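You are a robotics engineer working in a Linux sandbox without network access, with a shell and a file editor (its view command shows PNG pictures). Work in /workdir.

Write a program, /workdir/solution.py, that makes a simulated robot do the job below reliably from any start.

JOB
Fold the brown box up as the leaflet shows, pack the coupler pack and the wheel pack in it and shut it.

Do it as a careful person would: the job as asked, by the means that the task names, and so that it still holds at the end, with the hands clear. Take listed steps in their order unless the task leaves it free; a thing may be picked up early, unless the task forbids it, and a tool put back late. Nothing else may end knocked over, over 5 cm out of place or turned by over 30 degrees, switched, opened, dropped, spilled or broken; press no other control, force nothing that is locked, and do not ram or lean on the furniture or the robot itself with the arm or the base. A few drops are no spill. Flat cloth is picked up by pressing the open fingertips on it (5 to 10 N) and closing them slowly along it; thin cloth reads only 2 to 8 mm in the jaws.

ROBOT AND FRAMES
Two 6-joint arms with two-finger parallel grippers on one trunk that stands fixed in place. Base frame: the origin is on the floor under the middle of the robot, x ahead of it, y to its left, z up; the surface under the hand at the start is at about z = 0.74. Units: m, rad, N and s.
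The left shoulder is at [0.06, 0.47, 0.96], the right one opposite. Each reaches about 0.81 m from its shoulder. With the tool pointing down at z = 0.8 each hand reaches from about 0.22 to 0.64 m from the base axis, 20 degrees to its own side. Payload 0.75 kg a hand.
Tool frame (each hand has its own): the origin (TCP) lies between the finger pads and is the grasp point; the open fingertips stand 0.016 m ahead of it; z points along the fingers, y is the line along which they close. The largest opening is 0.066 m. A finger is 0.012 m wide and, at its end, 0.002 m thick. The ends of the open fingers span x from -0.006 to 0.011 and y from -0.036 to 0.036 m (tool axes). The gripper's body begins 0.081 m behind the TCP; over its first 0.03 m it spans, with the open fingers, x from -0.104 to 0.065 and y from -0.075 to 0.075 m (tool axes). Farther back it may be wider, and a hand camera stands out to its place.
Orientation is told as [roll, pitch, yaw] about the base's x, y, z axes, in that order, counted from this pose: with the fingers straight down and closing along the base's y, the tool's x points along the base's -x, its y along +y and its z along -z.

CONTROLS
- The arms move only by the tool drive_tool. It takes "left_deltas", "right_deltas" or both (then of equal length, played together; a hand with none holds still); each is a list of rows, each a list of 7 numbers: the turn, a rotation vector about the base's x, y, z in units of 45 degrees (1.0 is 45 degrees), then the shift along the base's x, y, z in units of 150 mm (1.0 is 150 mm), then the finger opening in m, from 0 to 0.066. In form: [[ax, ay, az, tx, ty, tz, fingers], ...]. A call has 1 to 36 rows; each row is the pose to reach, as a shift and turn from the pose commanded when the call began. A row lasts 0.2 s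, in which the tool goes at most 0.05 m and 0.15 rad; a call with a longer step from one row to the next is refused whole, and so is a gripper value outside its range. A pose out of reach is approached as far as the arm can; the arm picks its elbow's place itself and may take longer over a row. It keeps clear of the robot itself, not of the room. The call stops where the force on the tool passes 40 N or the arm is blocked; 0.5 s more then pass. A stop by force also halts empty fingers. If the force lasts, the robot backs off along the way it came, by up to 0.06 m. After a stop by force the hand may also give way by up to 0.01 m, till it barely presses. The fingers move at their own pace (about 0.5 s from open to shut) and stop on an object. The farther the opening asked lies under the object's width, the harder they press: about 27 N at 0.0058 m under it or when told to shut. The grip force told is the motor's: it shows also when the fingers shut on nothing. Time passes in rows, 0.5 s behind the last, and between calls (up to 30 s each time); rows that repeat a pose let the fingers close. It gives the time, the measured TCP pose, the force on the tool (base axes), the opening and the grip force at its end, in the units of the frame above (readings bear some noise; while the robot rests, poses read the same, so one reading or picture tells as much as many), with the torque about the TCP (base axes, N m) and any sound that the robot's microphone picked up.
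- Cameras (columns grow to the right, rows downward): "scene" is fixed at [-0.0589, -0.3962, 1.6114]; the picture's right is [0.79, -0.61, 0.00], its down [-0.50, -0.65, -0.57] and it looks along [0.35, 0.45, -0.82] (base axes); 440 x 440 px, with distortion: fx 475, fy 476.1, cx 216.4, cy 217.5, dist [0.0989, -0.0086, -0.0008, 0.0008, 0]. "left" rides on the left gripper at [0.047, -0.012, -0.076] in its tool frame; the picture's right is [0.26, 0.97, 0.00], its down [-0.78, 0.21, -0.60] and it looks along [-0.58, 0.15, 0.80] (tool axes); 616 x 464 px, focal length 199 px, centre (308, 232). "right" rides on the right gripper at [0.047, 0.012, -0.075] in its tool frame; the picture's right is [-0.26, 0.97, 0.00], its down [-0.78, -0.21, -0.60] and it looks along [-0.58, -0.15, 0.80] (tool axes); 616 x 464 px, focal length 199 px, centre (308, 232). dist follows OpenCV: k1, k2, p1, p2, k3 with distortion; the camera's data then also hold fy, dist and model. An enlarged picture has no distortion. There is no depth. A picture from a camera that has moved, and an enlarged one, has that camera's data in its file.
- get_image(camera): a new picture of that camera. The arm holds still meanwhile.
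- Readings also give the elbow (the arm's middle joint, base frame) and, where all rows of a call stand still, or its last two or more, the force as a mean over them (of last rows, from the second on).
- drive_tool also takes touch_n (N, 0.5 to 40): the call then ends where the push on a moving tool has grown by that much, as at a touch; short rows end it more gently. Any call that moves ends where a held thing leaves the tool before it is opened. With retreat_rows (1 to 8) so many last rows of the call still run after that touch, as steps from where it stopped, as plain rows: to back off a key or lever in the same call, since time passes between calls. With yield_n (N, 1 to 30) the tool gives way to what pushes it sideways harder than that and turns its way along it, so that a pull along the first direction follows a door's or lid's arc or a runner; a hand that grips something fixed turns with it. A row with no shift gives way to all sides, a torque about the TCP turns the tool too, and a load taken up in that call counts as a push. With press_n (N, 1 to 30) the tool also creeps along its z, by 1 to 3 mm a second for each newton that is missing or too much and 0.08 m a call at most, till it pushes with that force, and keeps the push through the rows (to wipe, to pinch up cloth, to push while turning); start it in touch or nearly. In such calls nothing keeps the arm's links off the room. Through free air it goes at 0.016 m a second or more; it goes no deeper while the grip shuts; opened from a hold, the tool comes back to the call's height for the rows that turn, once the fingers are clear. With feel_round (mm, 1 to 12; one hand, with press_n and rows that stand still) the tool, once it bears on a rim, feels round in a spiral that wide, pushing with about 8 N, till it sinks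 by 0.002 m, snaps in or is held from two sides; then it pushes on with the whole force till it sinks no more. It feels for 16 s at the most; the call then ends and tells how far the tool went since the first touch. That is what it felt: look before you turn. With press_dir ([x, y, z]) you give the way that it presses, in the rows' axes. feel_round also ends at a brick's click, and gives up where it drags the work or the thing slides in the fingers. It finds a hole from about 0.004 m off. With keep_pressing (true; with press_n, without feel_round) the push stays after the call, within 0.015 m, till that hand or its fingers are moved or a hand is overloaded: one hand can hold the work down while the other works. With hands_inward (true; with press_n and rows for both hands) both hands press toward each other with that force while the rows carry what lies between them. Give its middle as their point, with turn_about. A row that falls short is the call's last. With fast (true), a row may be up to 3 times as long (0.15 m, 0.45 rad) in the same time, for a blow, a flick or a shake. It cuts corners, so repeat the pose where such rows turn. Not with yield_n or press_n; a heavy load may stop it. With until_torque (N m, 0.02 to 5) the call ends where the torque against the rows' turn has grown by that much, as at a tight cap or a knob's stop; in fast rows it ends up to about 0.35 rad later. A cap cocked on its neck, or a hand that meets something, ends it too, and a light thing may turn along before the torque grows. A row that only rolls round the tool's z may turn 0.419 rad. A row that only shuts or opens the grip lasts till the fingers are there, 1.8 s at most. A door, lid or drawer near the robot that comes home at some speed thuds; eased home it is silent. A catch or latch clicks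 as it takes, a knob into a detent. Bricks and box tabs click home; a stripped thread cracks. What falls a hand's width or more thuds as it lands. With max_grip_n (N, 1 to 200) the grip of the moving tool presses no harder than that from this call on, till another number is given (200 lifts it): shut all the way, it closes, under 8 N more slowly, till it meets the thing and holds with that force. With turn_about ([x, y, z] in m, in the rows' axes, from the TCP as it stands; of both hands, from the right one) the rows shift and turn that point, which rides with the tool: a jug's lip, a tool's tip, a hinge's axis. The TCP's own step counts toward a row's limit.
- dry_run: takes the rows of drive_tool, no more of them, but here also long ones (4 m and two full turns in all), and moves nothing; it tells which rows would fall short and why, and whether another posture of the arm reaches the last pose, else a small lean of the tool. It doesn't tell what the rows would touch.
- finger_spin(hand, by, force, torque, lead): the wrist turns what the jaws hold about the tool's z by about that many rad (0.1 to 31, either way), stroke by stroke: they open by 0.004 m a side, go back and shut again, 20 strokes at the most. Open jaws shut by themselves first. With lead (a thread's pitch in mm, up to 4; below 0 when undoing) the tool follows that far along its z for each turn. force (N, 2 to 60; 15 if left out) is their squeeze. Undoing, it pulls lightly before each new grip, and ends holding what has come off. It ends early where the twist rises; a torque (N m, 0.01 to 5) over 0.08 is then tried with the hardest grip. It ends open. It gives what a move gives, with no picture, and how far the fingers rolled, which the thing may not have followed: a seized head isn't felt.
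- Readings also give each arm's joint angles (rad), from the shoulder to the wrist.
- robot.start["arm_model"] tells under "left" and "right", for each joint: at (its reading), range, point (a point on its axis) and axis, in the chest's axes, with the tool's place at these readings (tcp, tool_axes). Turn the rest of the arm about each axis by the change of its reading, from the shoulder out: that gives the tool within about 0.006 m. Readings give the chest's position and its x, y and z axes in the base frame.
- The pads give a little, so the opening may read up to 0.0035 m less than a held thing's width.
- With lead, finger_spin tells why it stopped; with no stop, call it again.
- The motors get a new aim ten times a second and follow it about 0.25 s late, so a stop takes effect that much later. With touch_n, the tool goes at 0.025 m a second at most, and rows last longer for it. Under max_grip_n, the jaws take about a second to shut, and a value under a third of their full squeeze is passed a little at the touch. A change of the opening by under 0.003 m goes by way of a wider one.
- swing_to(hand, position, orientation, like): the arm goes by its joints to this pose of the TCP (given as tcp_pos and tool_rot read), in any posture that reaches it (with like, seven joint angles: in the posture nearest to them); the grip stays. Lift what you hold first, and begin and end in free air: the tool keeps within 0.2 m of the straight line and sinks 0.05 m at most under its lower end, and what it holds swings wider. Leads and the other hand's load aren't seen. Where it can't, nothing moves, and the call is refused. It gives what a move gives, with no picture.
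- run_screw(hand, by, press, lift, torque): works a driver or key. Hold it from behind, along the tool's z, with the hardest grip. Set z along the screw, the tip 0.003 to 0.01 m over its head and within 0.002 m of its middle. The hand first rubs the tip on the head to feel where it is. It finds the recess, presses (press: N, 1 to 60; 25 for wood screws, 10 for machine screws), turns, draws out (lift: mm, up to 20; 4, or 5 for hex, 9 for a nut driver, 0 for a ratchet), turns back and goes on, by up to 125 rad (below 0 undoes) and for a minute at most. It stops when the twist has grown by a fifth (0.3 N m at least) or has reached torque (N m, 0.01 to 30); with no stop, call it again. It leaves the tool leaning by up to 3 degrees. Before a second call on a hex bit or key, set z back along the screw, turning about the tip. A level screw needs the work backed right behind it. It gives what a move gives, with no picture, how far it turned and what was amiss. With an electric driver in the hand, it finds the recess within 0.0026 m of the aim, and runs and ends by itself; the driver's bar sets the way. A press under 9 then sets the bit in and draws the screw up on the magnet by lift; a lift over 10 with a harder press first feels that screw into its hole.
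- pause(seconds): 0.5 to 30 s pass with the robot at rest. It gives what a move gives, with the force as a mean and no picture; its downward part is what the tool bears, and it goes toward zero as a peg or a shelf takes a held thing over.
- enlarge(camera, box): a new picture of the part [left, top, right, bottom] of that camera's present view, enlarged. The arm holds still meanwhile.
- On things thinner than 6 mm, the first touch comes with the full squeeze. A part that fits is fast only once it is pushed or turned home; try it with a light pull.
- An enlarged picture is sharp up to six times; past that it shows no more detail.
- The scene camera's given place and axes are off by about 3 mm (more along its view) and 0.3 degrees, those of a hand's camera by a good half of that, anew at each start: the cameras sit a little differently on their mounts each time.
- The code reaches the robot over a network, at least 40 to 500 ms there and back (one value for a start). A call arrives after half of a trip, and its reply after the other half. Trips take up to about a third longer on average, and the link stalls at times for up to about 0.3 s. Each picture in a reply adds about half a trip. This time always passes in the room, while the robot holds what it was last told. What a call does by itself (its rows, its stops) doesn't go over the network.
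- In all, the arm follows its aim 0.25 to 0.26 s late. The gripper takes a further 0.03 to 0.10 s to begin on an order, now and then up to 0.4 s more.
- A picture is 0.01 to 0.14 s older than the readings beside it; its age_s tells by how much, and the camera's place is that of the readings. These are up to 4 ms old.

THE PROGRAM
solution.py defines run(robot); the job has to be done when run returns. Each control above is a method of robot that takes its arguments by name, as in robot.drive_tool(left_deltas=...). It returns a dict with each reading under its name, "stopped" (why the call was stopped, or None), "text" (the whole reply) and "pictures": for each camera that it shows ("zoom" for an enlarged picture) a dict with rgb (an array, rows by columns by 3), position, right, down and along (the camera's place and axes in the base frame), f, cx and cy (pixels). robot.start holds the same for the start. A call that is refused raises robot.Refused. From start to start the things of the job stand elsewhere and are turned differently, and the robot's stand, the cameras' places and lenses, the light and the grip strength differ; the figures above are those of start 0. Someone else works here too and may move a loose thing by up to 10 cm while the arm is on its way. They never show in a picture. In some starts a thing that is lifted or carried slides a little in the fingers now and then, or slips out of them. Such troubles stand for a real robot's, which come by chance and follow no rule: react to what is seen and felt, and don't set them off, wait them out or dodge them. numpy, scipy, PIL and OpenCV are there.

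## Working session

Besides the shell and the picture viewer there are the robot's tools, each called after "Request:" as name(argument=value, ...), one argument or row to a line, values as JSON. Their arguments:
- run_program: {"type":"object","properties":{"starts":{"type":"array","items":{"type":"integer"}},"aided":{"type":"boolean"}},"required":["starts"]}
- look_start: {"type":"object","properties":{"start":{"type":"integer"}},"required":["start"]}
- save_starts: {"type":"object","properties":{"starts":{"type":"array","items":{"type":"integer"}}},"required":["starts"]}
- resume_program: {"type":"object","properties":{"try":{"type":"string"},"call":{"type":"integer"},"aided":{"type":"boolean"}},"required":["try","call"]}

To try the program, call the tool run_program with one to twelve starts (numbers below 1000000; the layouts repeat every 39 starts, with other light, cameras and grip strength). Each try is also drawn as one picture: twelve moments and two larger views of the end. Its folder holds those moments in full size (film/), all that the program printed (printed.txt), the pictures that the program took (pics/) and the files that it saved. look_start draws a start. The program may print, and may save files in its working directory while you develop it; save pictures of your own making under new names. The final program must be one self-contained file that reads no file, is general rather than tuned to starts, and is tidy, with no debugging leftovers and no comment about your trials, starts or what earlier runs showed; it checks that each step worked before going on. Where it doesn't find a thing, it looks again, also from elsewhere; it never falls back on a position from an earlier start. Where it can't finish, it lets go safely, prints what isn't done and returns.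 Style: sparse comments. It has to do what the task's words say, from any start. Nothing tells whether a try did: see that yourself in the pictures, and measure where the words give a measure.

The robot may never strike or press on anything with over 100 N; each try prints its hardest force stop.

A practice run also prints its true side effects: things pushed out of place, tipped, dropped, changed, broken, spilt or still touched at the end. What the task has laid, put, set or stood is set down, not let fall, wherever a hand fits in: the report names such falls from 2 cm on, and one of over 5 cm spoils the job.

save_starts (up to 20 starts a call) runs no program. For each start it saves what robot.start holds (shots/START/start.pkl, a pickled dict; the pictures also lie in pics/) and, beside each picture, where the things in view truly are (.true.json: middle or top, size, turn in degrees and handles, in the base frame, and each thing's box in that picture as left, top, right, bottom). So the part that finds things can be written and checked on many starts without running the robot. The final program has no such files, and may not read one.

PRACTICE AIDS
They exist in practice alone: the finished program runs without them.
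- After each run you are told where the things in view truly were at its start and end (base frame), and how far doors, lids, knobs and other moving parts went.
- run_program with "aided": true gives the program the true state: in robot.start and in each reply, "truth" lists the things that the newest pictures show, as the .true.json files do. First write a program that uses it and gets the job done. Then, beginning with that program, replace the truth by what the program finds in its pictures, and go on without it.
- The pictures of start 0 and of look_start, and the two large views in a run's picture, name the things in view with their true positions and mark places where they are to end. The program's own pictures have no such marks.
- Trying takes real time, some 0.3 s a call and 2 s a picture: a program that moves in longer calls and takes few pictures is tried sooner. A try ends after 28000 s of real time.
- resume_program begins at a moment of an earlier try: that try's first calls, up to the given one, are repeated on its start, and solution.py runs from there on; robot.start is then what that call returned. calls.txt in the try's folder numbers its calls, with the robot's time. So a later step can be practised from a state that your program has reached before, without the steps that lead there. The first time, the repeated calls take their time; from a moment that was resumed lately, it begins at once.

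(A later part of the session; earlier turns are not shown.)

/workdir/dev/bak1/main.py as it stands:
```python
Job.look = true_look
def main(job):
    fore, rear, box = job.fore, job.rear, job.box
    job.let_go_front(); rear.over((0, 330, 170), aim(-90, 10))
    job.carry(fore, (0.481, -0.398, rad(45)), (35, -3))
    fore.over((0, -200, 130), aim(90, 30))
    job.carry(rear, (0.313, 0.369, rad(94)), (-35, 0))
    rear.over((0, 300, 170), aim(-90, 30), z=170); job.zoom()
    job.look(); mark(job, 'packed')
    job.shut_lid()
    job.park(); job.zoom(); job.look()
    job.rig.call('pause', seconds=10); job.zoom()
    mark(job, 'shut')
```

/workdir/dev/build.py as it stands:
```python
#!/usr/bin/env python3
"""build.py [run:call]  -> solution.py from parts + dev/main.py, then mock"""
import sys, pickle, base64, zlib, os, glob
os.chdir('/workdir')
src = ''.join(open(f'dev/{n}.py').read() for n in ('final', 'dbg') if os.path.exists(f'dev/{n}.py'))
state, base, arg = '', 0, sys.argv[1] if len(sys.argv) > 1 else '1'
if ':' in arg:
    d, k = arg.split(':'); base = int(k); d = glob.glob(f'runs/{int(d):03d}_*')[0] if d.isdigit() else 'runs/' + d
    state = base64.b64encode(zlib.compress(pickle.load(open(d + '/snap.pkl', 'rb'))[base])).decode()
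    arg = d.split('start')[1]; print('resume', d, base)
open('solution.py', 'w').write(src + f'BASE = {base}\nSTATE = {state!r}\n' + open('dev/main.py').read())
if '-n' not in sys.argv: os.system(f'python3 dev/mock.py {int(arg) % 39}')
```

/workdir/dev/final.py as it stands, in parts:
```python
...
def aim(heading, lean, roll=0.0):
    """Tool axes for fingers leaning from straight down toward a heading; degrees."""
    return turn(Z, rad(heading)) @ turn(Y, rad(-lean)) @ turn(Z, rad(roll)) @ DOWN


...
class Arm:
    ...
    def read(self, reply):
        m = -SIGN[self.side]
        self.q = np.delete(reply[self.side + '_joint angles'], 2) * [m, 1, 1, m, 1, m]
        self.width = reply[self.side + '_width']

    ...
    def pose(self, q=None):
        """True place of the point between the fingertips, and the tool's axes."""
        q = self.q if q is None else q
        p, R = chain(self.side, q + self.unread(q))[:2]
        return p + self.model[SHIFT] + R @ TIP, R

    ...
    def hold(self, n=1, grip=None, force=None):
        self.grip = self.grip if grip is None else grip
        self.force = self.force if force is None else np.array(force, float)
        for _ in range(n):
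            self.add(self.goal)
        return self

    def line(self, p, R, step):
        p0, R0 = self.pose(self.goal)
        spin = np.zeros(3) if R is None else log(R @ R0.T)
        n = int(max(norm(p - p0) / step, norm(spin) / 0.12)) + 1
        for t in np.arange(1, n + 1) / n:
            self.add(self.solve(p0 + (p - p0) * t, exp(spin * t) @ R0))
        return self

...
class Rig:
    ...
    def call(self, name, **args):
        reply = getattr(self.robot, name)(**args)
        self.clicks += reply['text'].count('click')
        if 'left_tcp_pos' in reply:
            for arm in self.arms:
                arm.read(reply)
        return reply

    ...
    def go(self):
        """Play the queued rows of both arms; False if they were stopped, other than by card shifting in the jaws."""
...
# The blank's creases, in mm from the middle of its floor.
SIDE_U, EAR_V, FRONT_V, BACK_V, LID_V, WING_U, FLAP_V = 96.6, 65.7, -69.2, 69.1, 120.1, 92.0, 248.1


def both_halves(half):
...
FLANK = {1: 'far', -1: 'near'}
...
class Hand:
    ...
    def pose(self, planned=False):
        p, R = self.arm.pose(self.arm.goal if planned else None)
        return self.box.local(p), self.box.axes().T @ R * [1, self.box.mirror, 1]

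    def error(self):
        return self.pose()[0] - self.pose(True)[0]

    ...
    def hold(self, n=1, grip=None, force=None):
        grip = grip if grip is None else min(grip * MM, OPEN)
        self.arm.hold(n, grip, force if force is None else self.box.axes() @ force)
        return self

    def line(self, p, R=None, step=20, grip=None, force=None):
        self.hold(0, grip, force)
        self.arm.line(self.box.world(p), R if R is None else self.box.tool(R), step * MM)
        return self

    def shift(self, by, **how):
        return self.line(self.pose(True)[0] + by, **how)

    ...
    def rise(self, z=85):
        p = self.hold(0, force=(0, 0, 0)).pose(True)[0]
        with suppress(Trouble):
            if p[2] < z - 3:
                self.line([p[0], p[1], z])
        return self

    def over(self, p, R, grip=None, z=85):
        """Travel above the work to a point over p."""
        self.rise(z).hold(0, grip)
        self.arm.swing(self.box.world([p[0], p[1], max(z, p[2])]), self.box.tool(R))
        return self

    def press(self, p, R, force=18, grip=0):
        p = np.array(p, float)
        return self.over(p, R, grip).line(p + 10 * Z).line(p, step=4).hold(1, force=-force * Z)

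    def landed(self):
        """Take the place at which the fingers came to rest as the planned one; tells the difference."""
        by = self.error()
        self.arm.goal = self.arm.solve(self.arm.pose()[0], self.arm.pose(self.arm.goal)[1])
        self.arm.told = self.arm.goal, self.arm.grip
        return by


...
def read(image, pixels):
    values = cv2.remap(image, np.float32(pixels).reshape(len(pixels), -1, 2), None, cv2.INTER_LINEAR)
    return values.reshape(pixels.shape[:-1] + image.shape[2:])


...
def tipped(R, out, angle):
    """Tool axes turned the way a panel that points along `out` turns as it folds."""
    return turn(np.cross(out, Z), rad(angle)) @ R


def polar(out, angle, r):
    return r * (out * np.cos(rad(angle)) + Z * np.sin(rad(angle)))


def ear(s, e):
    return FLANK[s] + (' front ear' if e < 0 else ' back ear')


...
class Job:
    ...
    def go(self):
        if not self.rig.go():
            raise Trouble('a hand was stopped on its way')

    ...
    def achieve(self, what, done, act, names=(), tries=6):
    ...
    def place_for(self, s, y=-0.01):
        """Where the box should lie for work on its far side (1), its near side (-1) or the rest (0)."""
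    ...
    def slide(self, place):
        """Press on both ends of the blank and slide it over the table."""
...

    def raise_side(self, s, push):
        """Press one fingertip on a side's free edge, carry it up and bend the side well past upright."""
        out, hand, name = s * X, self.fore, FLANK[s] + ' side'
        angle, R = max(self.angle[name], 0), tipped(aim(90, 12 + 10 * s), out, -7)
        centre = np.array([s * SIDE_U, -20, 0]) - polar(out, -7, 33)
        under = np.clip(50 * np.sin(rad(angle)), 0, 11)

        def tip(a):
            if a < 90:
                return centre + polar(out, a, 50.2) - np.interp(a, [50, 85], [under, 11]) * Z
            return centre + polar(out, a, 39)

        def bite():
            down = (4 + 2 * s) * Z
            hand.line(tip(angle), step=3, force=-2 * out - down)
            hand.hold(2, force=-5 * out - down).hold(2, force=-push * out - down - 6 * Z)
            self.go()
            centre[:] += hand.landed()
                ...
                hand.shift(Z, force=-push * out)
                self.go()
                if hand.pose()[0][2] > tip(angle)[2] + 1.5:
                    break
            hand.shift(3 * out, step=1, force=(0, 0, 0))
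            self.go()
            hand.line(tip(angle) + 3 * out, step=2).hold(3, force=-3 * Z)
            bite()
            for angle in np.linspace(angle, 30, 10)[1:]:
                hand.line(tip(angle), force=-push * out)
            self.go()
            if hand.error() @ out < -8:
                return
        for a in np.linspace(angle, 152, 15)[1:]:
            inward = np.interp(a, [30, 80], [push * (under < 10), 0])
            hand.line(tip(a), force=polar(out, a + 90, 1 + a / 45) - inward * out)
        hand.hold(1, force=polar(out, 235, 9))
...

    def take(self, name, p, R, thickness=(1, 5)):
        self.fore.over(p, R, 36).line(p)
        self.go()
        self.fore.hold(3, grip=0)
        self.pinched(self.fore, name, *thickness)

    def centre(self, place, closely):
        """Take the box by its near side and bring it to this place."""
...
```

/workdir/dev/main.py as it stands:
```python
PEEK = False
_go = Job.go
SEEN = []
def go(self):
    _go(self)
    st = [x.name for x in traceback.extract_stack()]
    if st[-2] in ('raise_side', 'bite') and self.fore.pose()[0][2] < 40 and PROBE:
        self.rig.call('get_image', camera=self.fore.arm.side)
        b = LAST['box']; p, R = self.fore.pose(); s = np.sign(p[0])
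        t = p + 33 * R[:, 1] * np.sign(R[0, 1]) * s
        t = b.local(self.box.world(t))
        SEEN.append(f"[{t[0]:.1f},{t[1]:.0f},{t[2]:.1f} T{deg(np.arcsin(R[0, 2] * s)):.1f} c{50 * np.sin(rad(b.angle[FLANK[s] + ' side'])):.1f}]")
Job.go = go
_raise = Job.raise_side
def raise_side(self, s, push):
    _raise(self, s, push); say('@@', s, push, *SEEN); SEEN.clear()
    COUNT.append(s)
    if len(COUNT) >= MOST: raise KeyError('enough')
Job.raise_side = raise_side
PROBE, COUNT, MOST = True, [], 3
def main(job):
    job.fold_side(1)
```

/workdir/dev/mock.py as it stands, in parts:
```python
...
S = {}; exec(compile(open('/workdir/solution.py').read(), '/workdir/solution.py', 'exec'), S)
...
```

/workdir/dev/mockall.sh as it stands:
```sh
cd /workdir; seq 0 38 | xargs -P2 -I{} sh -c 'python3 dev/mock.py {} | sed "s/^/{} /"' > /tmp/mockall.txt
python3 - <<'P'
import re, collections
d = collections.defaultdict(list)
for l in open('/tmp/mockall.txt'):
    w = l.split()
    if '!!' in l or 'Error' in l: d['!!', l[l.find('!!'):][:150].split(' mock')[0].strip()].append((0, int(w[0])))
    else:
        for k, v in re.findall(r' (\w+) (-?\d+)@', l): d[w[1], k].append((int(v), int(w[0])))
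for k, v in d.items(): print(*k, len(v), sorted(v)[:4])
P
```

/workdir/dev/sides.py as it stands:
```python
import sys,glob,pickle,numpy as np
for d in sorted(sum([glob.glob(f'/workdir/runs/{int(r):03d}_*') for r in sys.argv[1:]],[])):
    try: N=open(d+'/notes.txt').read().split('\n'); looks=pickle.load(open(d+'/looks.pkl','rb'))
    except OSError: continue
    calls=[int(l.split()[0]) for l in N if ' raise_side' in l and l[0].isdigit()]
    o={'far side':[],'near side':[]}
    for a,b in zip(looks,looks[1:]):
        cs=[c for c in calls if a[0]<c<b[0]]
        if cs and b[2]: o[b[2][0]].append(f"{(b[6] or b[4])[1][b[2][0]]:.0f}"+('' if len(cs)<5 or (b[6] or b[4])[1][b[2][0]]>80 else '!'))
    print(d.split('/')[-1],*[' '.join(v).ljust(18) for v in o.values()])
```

```bash
cd /workdir; grep -h bite runs/090_*/notes.txt | sed 's/l: .* r:/r:/' | cut -c1-100; python3 - <<'E'
s=open('dev/final.py').read()
a=s.index("        def bite():"); b=s.index("            for angle in np.linspace(angle, 30, 10)[1:]:")
s=s[:a]+'''        def descend():
            start = tip(angle) + 8 * out
            hand.line(start + 14 * Z).line(start + 2 * Z, step=4)

        def bite():
            hand.hold(1, force=-3 * Z)
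            self.go()
            centre[2] += hand.landed()[2] + 2
            hand.line(tip(angle), step=3, force=-2 * out - 2 * Z)
            hand.hold(2, force=-5 * out - 2 * Z).hold(2, force=-push * out - 8 * Z)
            self.go()
            centre[:] += hand.landed()

        def loosen():
            """Let go from a little way up, the side stays clear of the table, and the next bite gets under it."""
            for _ in range(8):
                hand.shift(Z, force=-push * out)
                self.go()
                if hand.pose()[0][2] > tip(angle)[2] + 1.5:
                    break
            hand.shift(3 * out, step=1, force=(0, 0, 0))
            self.go()
        self.rear.press((-s * 45, 35, 7), aim(-90, 30, 180), 20, grip=53 + 13 * s)
        self.go()
        hand.over(tip(angle) + 8 * out, R, 66)
        descend()
        if under < 10:
            bite()
            loosen()
            descend()
            bite()
'''+s[b:]
open('dev/final.py','w').write(s)
E
python3 dev/build.py 088_start416:40 -n
```

```text
44 t94 bite r: e -1,-6,-0 F 22,8,2 w66.0/0
52 t103 bite r: e -4,-5,1 F 18,6,3 w66.0/0
67 t141 bite r: e -3,-5,-0 F 9,-1,2 w66.0/0
75 t151 bite r: e -3,-4,1 F 11,2,4 w66.0/0
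85 t178 bite r: e -4,-5,-0 F 20,8,2 w66.0/0
91 t185 bite r: e -3,-3,1 F 20,8,2 w66.0/0
resume runs/088_start416 40
```

Request:
resume_program(
  try="088_start416",
  call=40,
  aided=true,
)

```text
start 416: the program ran to its end; ended at 181 s after 43 calls; force stops 0; side effects: none; picture: runs/091_start416/film.png
truly, at the start (base frame, m): brown box middle [0.319, -0.12, 0.741], turned -24.0 degrees; coupler pack middle [0.394, 0.269, 0.748], turned 142.0 degrees; brown box inside top [0.32, -0.118, 0.743], turned -24.0 degrees; wheel pack middle [0.344, -0.409, 0.748], turned -171.0 degrees; brown box right front ear middle [0.391, -0.257, 0.741], turned to -0.0 degrees (shut 90.0, open 0.0); brown box left back ear middle [0.247, 0.016, 0.741], turned to 0.0 degrees (shut 90.0, open 0.0); brown box left lid wing middle [0.295, 0.097, 0.741], turned to 0.0 degrees (shut 90.0, open 0.0); brown box back wall middle [0.358, -0.034, 0.741], turned to -0.0 degrees (shut 90.0, open 0.0); brown box lid middle [0.395, 0.048, 0.741], turned to -0.0 degrees (shut 90.0, open 0.0); brown box left side middle [0.208, -0.07, 0.741], turned to 0.0 degrees (shut 90.0, open 0.0); brown box right side middle [0.431, -0.17, 0.741], turned to 0.0 degrees (shut 90.0, open 0.0); brown box inner wall middle [0.257, -0.258, 0.741], turned to -0.0 degrees (shut 90.0, open 0.0); brown box wall top middle [0.268, -0.233, 0.741], turned to -0.0 degrees (shut 90.0, open 0.0); brown box lid flap middle [0.43, 0.125, 0.741], turned to 0.0 degrees (shut 90.0, open 0.0); brown box front wall middle [0.28, -0.206, 0.741], turned to -0.0 degrees (shut 90.0, open 0.0); blue lead middle [0.501, -0.582, 0.743]
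truly, at the end (base frame, m): brown box middle [0.356, -0.027, 0.741], turned -6.0 degrees; coupler pack middle [0.394, 0.347, 0.748], turned 66.0 degrees; brown box inside top [0.356, -0.025, 0.743], turned -6.0 degrees; wheel pack middle [0.344, -0.409, 0.748], turned -171.0 degrees; brown box right front ear middle [0.457, -0.128, 0.768], turned to -32.6 degrees (shut 90.0, open 0.0); brown box wall top middle [0.343, -0.15, 0.742], turned to 0.6 degrees (shut 90.0, open 0.0); brown box inner wall middle [0.34, -0.178, 0.742], turned to -0.0 degrees (shut 90.0, open 0.0); brown box front wall middle [0.346, -0.121, 0.742], turned to 0.0 degrees (shut 90.0, open 0.0); brown box lid flap middle [0.384, 0.241, 0.742], turned to 0.1 degrees (shut 90.0, open 0.0); brown box lid middle [0.375, 0.156, 0.741], turned to 0.0 degrees (shut 90.0, open 0.0); brown box right side middle [0.451, -0.037, 0.767], turned to 92.3 degrees (shut 90.0, open 0.0); brown box left lid wing middle [0.265, 0.171, 0.742], turned to 0.2 degrees (shut 90.0, open 0.0); brown box left front ear middle [0.225, -0.109, 0.742], turned to 0.2 degrees (shut 90.0, open 0.0); brown box right lid wing middle [0.486, 0.148, 0.742], turned to 0.1 degrees (shut 90.0, open 0.0); brown box back wall middle [0.366, 0.067, 0.741], turned to -0.0 degrees (shut 90.0, open 0.0); brown box right back ear middle [0.476, 0.051, 0.768], turned to -32.6 degrees (shut 90.0, open 0.0)
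truly, parts that move: brown box right front ear turns from 90 (shut) to 0 (open) degrees: -0 at the start, -66.7 to 0.1 on the way, -32.6 at the end; brown box left back ear turns from 90 (shut) to 0 (open) degrees: 0 at the start, 0 to 0.2 on the way, 0.2 at the end; brown box left lid wing turns from 90 (shut) to 0 (open) degrees: 0 at the start, 0 to 0.2 on the way, 0.2 at the end; brown box back wall turns from 90 (shut) to 0 (open) degrees: -0 at the start, -0 to 0.2 on the way, -0 at the end; brown box lid turns from 90 (shut) to 0 (open) degrees: -0 at the start, -0.1 to -0 on the way, 0 at the end; brown box left side turns from 90 (shut) to 0 (open) degrees: 0 at the start, 0 to 0.2 on the way, 0.2 at the end; brown box right side turns from 90 (shut) to 0 (open) degrees: 0 at the start, 0 to 157.5 on the way, 92.3 at the end; brown box inner wall turns from 90 (shut) to 0 (open) degrees: -0 at the start, -0 to -0 on the way, -0 at the end
```

```bash
cd /workdir; grep -h -e @@ -e '!!' -e '## look' runs/091_*/notes.txt | cut -c1-330
```

```text
@@ 1 6.5 [156.1,-20,0.5 T-6.3 c0.1] [147.3,-20,-0.3 T-6.9 c0.0] [159.0,-15,0.8 T-6.1 c1.0] [147.3,-16,1.2 T-7.0 c1.0] [124.2,-13,19.7 T-9.3 c-0.0]
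## look 58 t116 at 361 -33 -6.0 err 0.3 0.5 0.2 q0.99/2
## look 63 t126 at 365 -23 -1.5 err 0.4 0.8 0.3 q0.98/2
@@ 1 6.5 [156.9,-20,0.8 T-6.5 c0.0] [146.8,-20,0.2 T-7.0 c0.0] [160.8,-19,0.5 T-6.2 c1.2] [147.7,-19,0.3 T-7.0 c1.2] [142.0,-18,22.8 T-7.7 c23.1] [70.5,-16,24.9 T-6.1 c30.0]
## look 83 t180 at 356 -26 -5.7 err 0.3 0.4 0.3 q0.94/2 fs=92 ffe=-33 fbe=-32
```

```bash
cd /workdir; sed -i 's/            start = tip(angle) + 8 \* out$/            start = tip(angle) + 8 * out - 5 * (1 + s) * Y/' dev/final.py; grep -n "start = tip" dev/final.py; for s in 2028 418 411 1025 1057; do grep -B1 -m1 raise_side runs/088_start$s/notes.txt | head -1 | cut -c1-40; done
python3 dev/build.py 088_start416:40 -n
```

```text
935:            start = tip(angle) + 8 * out - 5 * (1 + s) * Y
## look 23 t40 at 341 -26 0.2 err -2.2 -
## look 45 t81 at 367 -29 -3.9 err -2.4 
## look 40 t66 at 363 -27 -0.2 err 4.0 -
## look 28 t50 at 366 -20 2.4 err 0.4 -4
## look 50 t85 at 365 -26 -4.6 err -4.3 
resume runs/088_start416 40
```

Request:
resume_program(
  try="088_start416",
  call=40,
  aided=true,
)

```text
start 416: the program ran to its end; ended at 158 s after 27 calls; force stops 0; side effects: none; picture: runs/092_start416/film.png
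truly, at the start (base frame, m): brown box middle [0.319, -0.12, 0.741], turned -24.0 degrees; coupler pack middle [0.394, 0.269, 0.748], turned 142.0 degrees; brown box inside top [0.32, -0.118, 0.743], turned -24.0 degrees; wheel pack middle [0.344, -0.409, 0.748], turned -171.0 degrees; brown box right front ear middle [0.391, -0.257, 0.741], turned to -0.0 degrees (shut 90.0, open 0.0); brown box left back ear middle [0.247, 0.016, 0.741], turned to 0.0 degrees (shut 90.0, open 0.0); brown box left lid wing middle [0.295, 0.097, 0.741], turned to 0.0 degrees (shut 90.0, open 0.0); brown box back wall middle [0.358, -0.034, 0.741], turned to -0.0 degrees (shut 90.0, open 0.0); brown box lid middle [0.395, 0.048, 0.741], turned to -0.0 degrees (shut 90.0, open 0.0); brown box left side middle [0.208, -0.07, 0.741], turned to 0.0 degrees (shut 90.0, open 0.0); brown box right side middle [0.431, -0.17, 0.741], turned to 0.0 degrees (shut 90.0, open 0.0); brown box inner wall middle [0.257, -0.258, 0.741], turned to -0.0 degrees (shut 90.0, open 0.0); brown box wall top middle [0.268, -0.233, 0.741], turned to -0.0 degrees (shut 90.0, open 0.0); brown box lid flap middle [0.43, 0.125, 0.741], turned to 0.0 degrees (shut 90.0, open 0.0); brown box front wall middle [0.28, -0.206, 0.741], turned to -0.0 degrees (shut 90.0, open 0.0); blue lead middle [0.501, -0.582, 0.743]
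truly, at the end (base frame, m): brown box middle [0.362, -0.029, 0.742], turned -5.0 degrees; coupler pack middle [0.394, 0.347, 0.748], turned 66.0 degrees; brown box inside top [0.363, -0.027, 0.743], turned -5.0 degrees; wheel pack middle [0.344, -0.409, 0.748], turned -171.0 degrees; brown box right front ear middle [0.468, -0.126, 0.768], turned to -39.2 degrees (shut 90.0, open 0.0); brown box wall top middle [0.353, -0.152, 0.742], turned to 0.6 degrees (shut 90.0, open 0.0); brown box inner wall middle [0.35, -0.18, 0.742], turned to -0.0 degrees (shut 90.0, open 0.0); brown box front wall middle [0.355, -0.123, 0.742], turned to 0.0 degrees (shut 90.0, open 0.0); brown box lid flap middle [0.384, 0.24, 0.742], turned to 0.1 degrees (shut 90.0, open 0.0); brown box lid middle [0.377, 0.155, 0.741], turned to 0.0 degrees (shut 90.0, open 0.0); brown box left lid wing middle [0.266, 0.167, 0.742], turned to 0.2 degrees (shut 90.0, open 0.0); brown box right side middle [0.457, -0.036, 0.767], turned to 94.1 degrees (shut 90.0, open 0.0); brown box left front ear middle [0.233, -0.114, 0.742], turned to 0.2 degrees (shut 90.0, open 0.0); brown box right lid wing middle [0.488, 0.149, 0.742], turned to 0.1 degrees (shut 90.0, open 0.0); brown box back wall middle [0.37, 0.066, 0.742], turned to -0.0 degrees (shut 90.0, open 0.0); brown box right back ear middle [0.482, 0.05, 0.768], turned to -39.2 degrees (shut 90.0, open 0.0)
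truly, parts that move: brown box right front ear turns from 90 (shut) to 0 (open) degrees: -0 at the start, -72.9 to 0.1 on the way, -39.2 at the end; brown box left back ear turns from 90 (shut) to 0 (open) degrees: 0 at the start, 0 to 0.1 on the way, 0.1 at the end; brown box left lid wing turns from 90 (shut) to 0 (open) degrees: 0 at the start, 0 to 0.2 on the way, 0.2 at the end; brown box back wall turns from 90 (shut) to 0 (open) degrees: -0 at the start, -0 to 0.2 on the way, -0 at the end; brown box lid turns from 90 (shut) to 0 (open) degrees: -0 at the start, -0.1 to -0 on the way, 0 at the end; brown box left side turns from 90 (shut) to 0 (open) degrees: 0 at the start, 0 to 0.2 on the way, 0.2 at the end; brown box right side turns from 90 (shut) to 0 (open) degrees: 0 at the start, 0 to 159.2 on the way, 94.1 at the end; brown box inner wall turns from 90 (shut) to 0 (open) degrees: -0 at the start, -0 to -0 on the way, -0 at the end
```

```bash
cd /workdir; grep -h -e @@ -e '!!' -e '## look' -e bite runs/092_*/notes.txt | sed 's/l: .* r:/r:/' | cut -c1-330; python3 dev/build.py 088_start2028:23 -n
```

```text
42 t91 bite r: e 0,-2,-2 F 4,2,12 w65.0/0
44 t94 bite r: e 5,-7,-0 F 18,4,13 w66.0/0
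49 t101 bite r: e 1,-0,-2 F 1,0,6 w65.8/0
51 t104 bite r: e 2,-7,0 F 17,3,8 w66.0/0
@@ 1 6.5 [155.6,-30,0.2 T-6.5 c0.1] [152.1,-26,0.2 T-6.4 c0.1] [160.8,-36,0.4 T-6.5 c1.0] [154.5,-33,0.3 T-6.7 c1.0] [144.4,-33,18.6 T-8.1 c19.1] [59.1,-35,3.9 T-8.7 c12.2]
## look 59 t120 at 366 -30 -3.7 err 0.4 0.5 0.3 q0.97/2 fs=16
@@ 1 6.5 [67.3,-20,26.2 T-6.3 c29.5]
## look 67 t157 at 363 -28 -4.3 err 0.3 0.4 0.3 q0.94/2 fs=94 ffe=-40 fbe=-38
resume runs/088_start2028 23
```

Request:
resume_program(
  try="088_start2028",
  call=23,
  aided=true,
)

```text
start 2028: the program ran to its end; ended at 114 s after 27 calls; force stops 0; side effects: none; picture: runs/093_start2028/film.png
truly, at the start (base frame, m): brown box middle [0.331, -0.067, 0.741], turned 9.0 degrees; coupler pack middle [0.415, 0.407, 0.748], turned 114.0 degrees; brown box inside top [0.331, -0.065, 0.743], turned 9.0 degrees; wheel pack middle [0.339, -0.337, 0.748], turned 120.0 degrees; brown box front wall middle [0.346, -0.161, 0.741], turned to -0.0 degrees (shut 90.0, open 0.0); brown box wall top middle [0.35, -0.189, 0.741], turned to -0.0 degrees (shut 90.0, open 0.0); brown box inner wall middle [0.354, -0.217, 0.741], turned to -0.0 degrees (shut 90.0, open 0.0); brown box left front ear middle [0.225, -0.18, 0.741], turned to -0.0 degrees (shut 90.0, open 0.0); brown box left side middle [0.21, -0.086, 0.741], turned to 0.0 degrees (shut 90.0, open 0.0); brown box right front ear middle [0.466, -0.142, 0.741], turned to -0.0 degrees (shut 90.0, open 0.0); brown box right side middle [0.452, -0.048, 0.741], turned to 0.0 degrees (shut 90.0, open 0.0); brown box lid middle [0.303, 0.115, 0.741], turned to -0.0 degrees (shut 90.0, open 0.0); brown box back wall middle [0.316, 0.027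, 0.741], turned to -0.0 degrees (shut 90.0, open 0.0); brown box right lid wing middle [0.412, 0.135, 0.741], turned to 0.0 degrees (shut 90.0, open 0.0); brown box lid flap middle [0.29, 0.199, 0.741], turned to 0.0 degrees (shut 90.0, open 0.0); brown box right back ear middle [0.437, 0.045, 0.741], turned to 0.0 degrees (shut 90.0, open 0.0)
truly, at the end (base frame, m): brown box middle [0.338, -0.026, 0.742], turned -2.0 degrees; coupler pack middle [0.415, 0.407, 0.748], turned 114.0 degrees; brown box inside top [0.338, -0.024, 0.743], turned -2.0 degrees; wheel pack middle [0.339, -0.337, 0.748], turned 120.0 degrees; brown box right front ear middle [0.449, -0.117, 0.769], turned to -41.7 degrees (shut 90.0, open 0.0); brown box wall top middle [0.334, -0.15, 0.742], turned to 0.5 degrees (shut 90.0, open 0.0); brown box inner wall middle [0.333, -0.178, 0.742], turned to -0.0 degrees (shut 90.0, open 0.0); brown box front wall middle [0.335, -0.121, 0.741], turned to -0.0 degrees (shut 90.0, open 0.0); brown box lid flap middle [0.347, 0.243, 0.742], turned to 0.2 degrees (shut 90.0, open 0.0); brown box lid middle [0.344, 0.158, 0.742], turned to -0.0 degrees (shut 90.0, open 0.0); brown box right side middle [0.433, -0.029, 0.767], turned to 94.7 degrees (shut 90.0, open 0.0); brown box right lid wing middle [0.455, 0.158, 0.742], turned to 0.2 degrees (shut 90.0, open 0.0); brown box right back ear middle [0.454, 0.057, 0.768], turned to -41.6 degrees (shut 90.0, open 0.0); brown box left lid wing middle [0.233, 0.165, 0.742], turned to 0.1 degrees (shut 90.0, open 0.0); brown box back wall middle [0.341, 0.069, 0.742], turned to 0.0 degrees (shut 90.0, open 0.0); brown box left front ear middle [0.213, -0.117, 0.742], turned to 0.1 degrees (shut 90.0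, open 0.0)
truly, parts that move: brown box front wall turns from 90 (shut) to 0 (open) degrees: -0 at the start, -0 to -0 on the way, -0 at the end; brown box wall top turns from 90 (shut) to 0 (open) degrees: -0 at the start, -0 to 0.6 on the way, 0.5 at the end; brown box inner wall turns from 90 (shut) to 0 (open) degrees: -0 at the start, -0 to -0 on the way, -0 at the end; brown box left front ear turns from 90 (shut) to 0 (open) degrees: -0 at the start, -0 to 0.1 on the way, 0.1 at the end; brown box left side turns from 90 (shut) to 0 (open) degrees: 0 at the start, 0 to 0.2 on the way, 0.2 at the end; brown box right front ear turns from 90 (shut) to 0 (open) degrees: -0 at the start, -75.4 to 0.1 on the way, -41.7 at the end; brown box right side turns from 90 (shut) to 0 (open) degrees: 0 at the start, 0 to 160 on the way, 94.7 at the end; brown box lid turns from 90 (shut) to 0 (open) degrees: -0 at the start, -0 to 0.1 on the way, -0 at the end
```

```bash
cd /workdir; grep -h -e @@ -e '!!' -e '## look' runs/093_*/notes.txt | cut -c1-330
```

```text
@@ 1 6.5 [150.9,-34,-0.7 T-6.6 c0.0] [147.3,-29,-0.6 T-6.6 c0.0] [153.6,-40,-0.5 T-6.9 c1.0] [149.9,-35,-0.3 T-6.9 c1.0] [140.1,-34,21.7 T-8.0 c21.1] [51.8,-35,3.1 T-9.4 c12.2]
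## look 42 t78 at 337 -29 -1.9 err -2.0 -1.7 -0.4 q0.96/2 fs=14
@@ 1 6.5 [64.9,-24,24.2 T-6.4 c29.2]
## look 50 t113 at 336 -28 -2.2 err -2.4 -1.7 -0.4 q0.93/2 fs=95 ffe=-42 fbe=-41
```

```bash
cd /workdir; python3 - <<'E'
s=open('dev/final.py').read()
a=s.index("    def raise_side(self, s, push):"); b=s.index("    def take(self, name, p, R")
s=s[:a]+'''    def bite(self, s, p, push):
        """Slide one fingertip over the table against a side's free edge; tells where the hand then is."""
        hand, out, start = self.fore, s * X, p + 8 * s * X - 5 * (1 + s) * Y
        hand.line(start + 14 * Z).line(start + 2 * Z, step=4).hold(1, force=-3 * Z)
        self.go()
        hand.line(p + (hand.landed() + 2) * Z, step=3, force=-2 * out - 2 * Z)
        hand.hold(2, force=-5 * out - 2 * Z).hold(2, force=-push * out - 8 * Z)
        self.go()
        hand.landed()
        return hand.pose()[0]

    def pry_side(self, s, p, angle, push):
        """Let go from a little way up, a flat side stays off the table, so that a second bite can carry it up."""
        hand, out = self.fore, s * X
        table = self.bite(s, p, push)[2]
        for _ in range(8):
            hand.shift(Z, force=-push * out)
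            self.go()
            if hand.pose()[0][2] > table + 1.5:
                break
        hand.shift(3 * out, step=1, force=(0, 0, 0))
        self.go()
        centre = self.bite(s, p, push) - polar(out, angle, SIDE_H)
        for a in np.linspace(angle, 40, 13)[1:]:
            hand.line(centre + polar(out, a, SIDE_H), force=-push * out)
        self.go()
        hand.shift(8 * out, force=(0, 0, 0)).rise()

    def bend_side(self, s, centre, angle):
        """Bend a side that stands off the table well past upright, and hold it there till the crease has set."""
        hand, out = self.fore, s * X

        def tip(a):
            return centre + (polar(out, a, SIDE_H) - 11 * Z if a < 90 else polar(out, a, 39))
        start = tip(angle) + 8 * out
        hand.line(start + 14 * Z).line(start + 2 * Z, step=4)
        for a in np.linspace(angle, 152, 15)[1:]:
            hand.line(tip(a), force=polar(out, a + 90, 1 + a / 45))
        hand.hold(1, force=polar(out, 235, 9))
        self.go()
        if hand.error()[2] < 0:
            return
        self.rig.call('pause', seconds=10)
        hand.line(tip(110), force=(0, 0, 0)).line(tip(70)).rise()
        self.angle.update({FLANK[s] + ' side': 90, ear(s, -1): -22, ear(s, 1): -22})

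    def fold_side(self, s):
        def act(attempt):
            self.slide(self.place_for(s, -0.025 if s > 0 else -0.01))
            angle, centre = max(self.angle[name], 0), [s * SIDE_U, -20, 0] - polar(s * X, -7, 33)
            edge = centre + polar(s * X, angle, SIDE_H) * X
            self.rear.press((-s * 45, 35, 7), aim(-90, 30, 180), 20, grip=53 + 13 * s)
            self.go()
            self.fore.over(edge + 8 * s * X, tipped(aim(90, 12 + 10 * s), s * X, -7), 66)
            if angle < 12:
                self.pry_side(s, edge, angle, (6.5, 6.5, 8, 5)[attempt % 4])
            else:
                self.bend_side(s, centre, angle)
        name = FLANK[s] + ' side'
        self.achieve('fold up the ' + name, lambda: self.angle[name] > 80, act, [name, ear(s, -1), ear(s, 1)], tries=30)

'''+s[b:]
s=s.replace("SIDE_U, EAR_V, FRONT_V, BACK_V, LID_V, WING_U, FLAP_V = 96.6, 65.7, -69.2, 69.1, 120.1, 92.0, 248.1\n","SIDE_U, EAR_V, FRONT_V, BACK_V, LID_V, WING_U, FLAP_V = 96.6, 65.7, -69.2, 69.1, 120.1, 92.0, 248.1\nSIDE_H = 50.2\n")
open('dev/final.py','w').write(s)
t=open('dev/sides.py').read()
t=t.replace("if ' raise_side' in l and","if ('raise_side' in l or 'pry_side' in l or 'bend_side' in l) and").replace("+('' if len(cs)<5 or (b[6] or b[4])[1][b[2][0]]>80 else '!')","")
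open('dev/sides.py','w').write(t)
E
cat > dev/main.py <<'E'
PEEK = False
def main(job):
    for step in (job.prepare, job.fold_sides): step()
E
python3 dev/build.py 1057 | tail -5; grep -n "side" dev/mock.py | head
```

```text
!! Traceback run:1560 main:1570 fold_sides:1400 fold_side:982 achieve:885 | Trouble('could not fold up the far side') mock 1030 s
13:    P = S['chain'](a.side, q)[2]
28:                 stretch=min(0.598 - np.linalg.norm(f[0] - S['shoulder'](a.side)) for f, a in zip((fa, fb), rig.arms)),
43:            m = -S['SIGN'][a.side]
44:            r[a.side + '_joint angles'] = np.insert(a.goal * [m, 1, 1, m, 1, m], 2, 0); r[a.side + '_width'] = max(a.grip, 0.002)
```

```bash
cd /workdir; sed -n '/^def track/,/^PACKS/p' dev/final.py | head -24
```

```text
def track(views, box, names):
    """Bring the box's place and the named creases into line with the views; False if they do not show it."""
    yaws = box.place[2] + rad(np.arange(-44, 45, 4))
    for far_off in (False, True):
        guess = box.moved(search(views, box, yaws, 0.15)[1] if far_off else box.place)
        for _ in range(2):
            fit(views, guess, reaches=(14, 9, 6))
            for name in names:
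                angles = np.r_[guess.angle[name], -40:121:4]
                scores = [overlap(views, guess.moved(guess.place, {name: a})) for a in angles]
                guess.angle[name] = angles[np.argmax(scores - 6 * abs(angles - angles[0]))]
        fit(views, guess, names)
        if agreement(views, guess) > 0.55:
            box.place = guess.place
            box.angle.update(guess.angle)
            return True
    return False


def find_pack(views, name, around=(0.4, 0), within=0.6):
    """Roughly where the views show most of a pack's colour; None if that is too little."""
    seen = sum(read(view.packs[name], view.project(GROUND + 0.005 * Z)) for view in views)
    near = norm(GROUND[..., :2] - around[:2], axis=-1) < within
    seen = (cv2.GaussianBlur(seen, (0, 0), 4) - cv2.GaussianBlur(seen, (0, 0), 10)) * near
```

```bash
cd /workdir; sed -n 46,80p dev/mock.py | cut -c1-200
```

```text
    def drive_tool(s, **a):
        s.t += 0.2 * len(a.get('left_deltas', a.get('right_deltas'))) + 0.7
        return s.reply()
    def pause(s, seconds): s.t += seconds; return s.reply()
    def get_image(s, camera, **a): return dict(pictures={camera: start['pictures'].get(camera)}, text='', truth=[])
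    enlarge = get_image
m = Mock()
T = {t['name']: t for t in start['truth']}
LEAF = pickle.load(open('/workdir/dev/leaf.pkl', 'rb'))[int(src)]
class V:
    def __init__(s, p, arm=None): s.arm = arm
    def skip_floor(s, e): pass
def find_pack(views, name, around=(0.4, 0), within=0.6):
    p = WHERE.get(name, np.r_[T[name]['centre'][:2], 0.74])
    return p if np.linalg.norm(p[:2] - around[:2]) < within else None
WHERE = {}
carry = S['Job'].carry
def carry2(self, name, *a): carry(self, name, *a); WHERE[name] = self.spots[name]
S['Job'].carry = carry2
def pinched(self, hand, name, *a):
    self.go()
    if name == 'front wall': self.rig.clicks += 0.5
seat = S['Job'].seat_tabs
def seat2(self): seat(self); self.rig.clicks = 2
pl = S['Job'].press_lid
def pl2(self):
    try: pl(self)
    except S['Trouble']: self.finished.add('lid')
S['Job'].press_lid = pl2
S['Job'].seat_tabs = seat2
S.update(View=V, guess_blank=lambda s: [S['true_box'](T)], fit=lambda *a, **k: 0, agreement=lambda *a: 1, track=lambda *a: True, measure_mount=lambda v: 0,
         find_edge=lambda v: 0.29 if src == '16' else 0.2, find_leaflet=lambda v: LEAF, find_pack=find_pack,
         pack_extent=lambda *a: 1, pack_gaps=lambda *a: np.zeros(1),
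         measure_pack=lambda v, n, p: len(v) > 2 and (p + [0, 0, 0.0085], S['turn'](S['Z'], np.radians(T[n]['yaw']))))
S['Job'].pinched = pinched
```

```bash
cd /workdir; python3 - <<'E'
s=open('dev/mock.py').read()
s=s.replace("S['Job'].press_lid = pl2\n","S['Job'].press_lid = pl2\npry = S['Job'].pry_side\ndef pry2(self, s, *a): pry(self, s, *a); self.angle[S['FLANK'][s] + ' side'] = 17\nS['Job'].pry_side = pry2\n")
open('dev/mock.py','w').write(s)
E
python3 dev/build.py 1057 | tail -5; sh dev/mockall.sh 2>&1 | tail -12 | cut -c1-200
```

```text
fold_sides/fold_side/bend_side:962 hands -8@26/28
 mock 170 s
fold_sides/fold_side/bend_side:962 hands 39 [(-8, 0), (-8, 1), (-8, 2), (-8, 3)]
fold_sides/fold_side/slide:918 sing 1 [(-4, 5)]
fold_sides/fold_side/slide:879 sing 1 [(-4, 5)]
fold_sides/fold_side/pry_side/bite:927 leaf 2 [(-2, 15), (-2, 15)]
fold_sides/fold_side/pry_side/bite:930 leaf 1 [(0, 15)]
fold_sides/fold_side/slide:879 leaf 1 [(-1, 15)]
```

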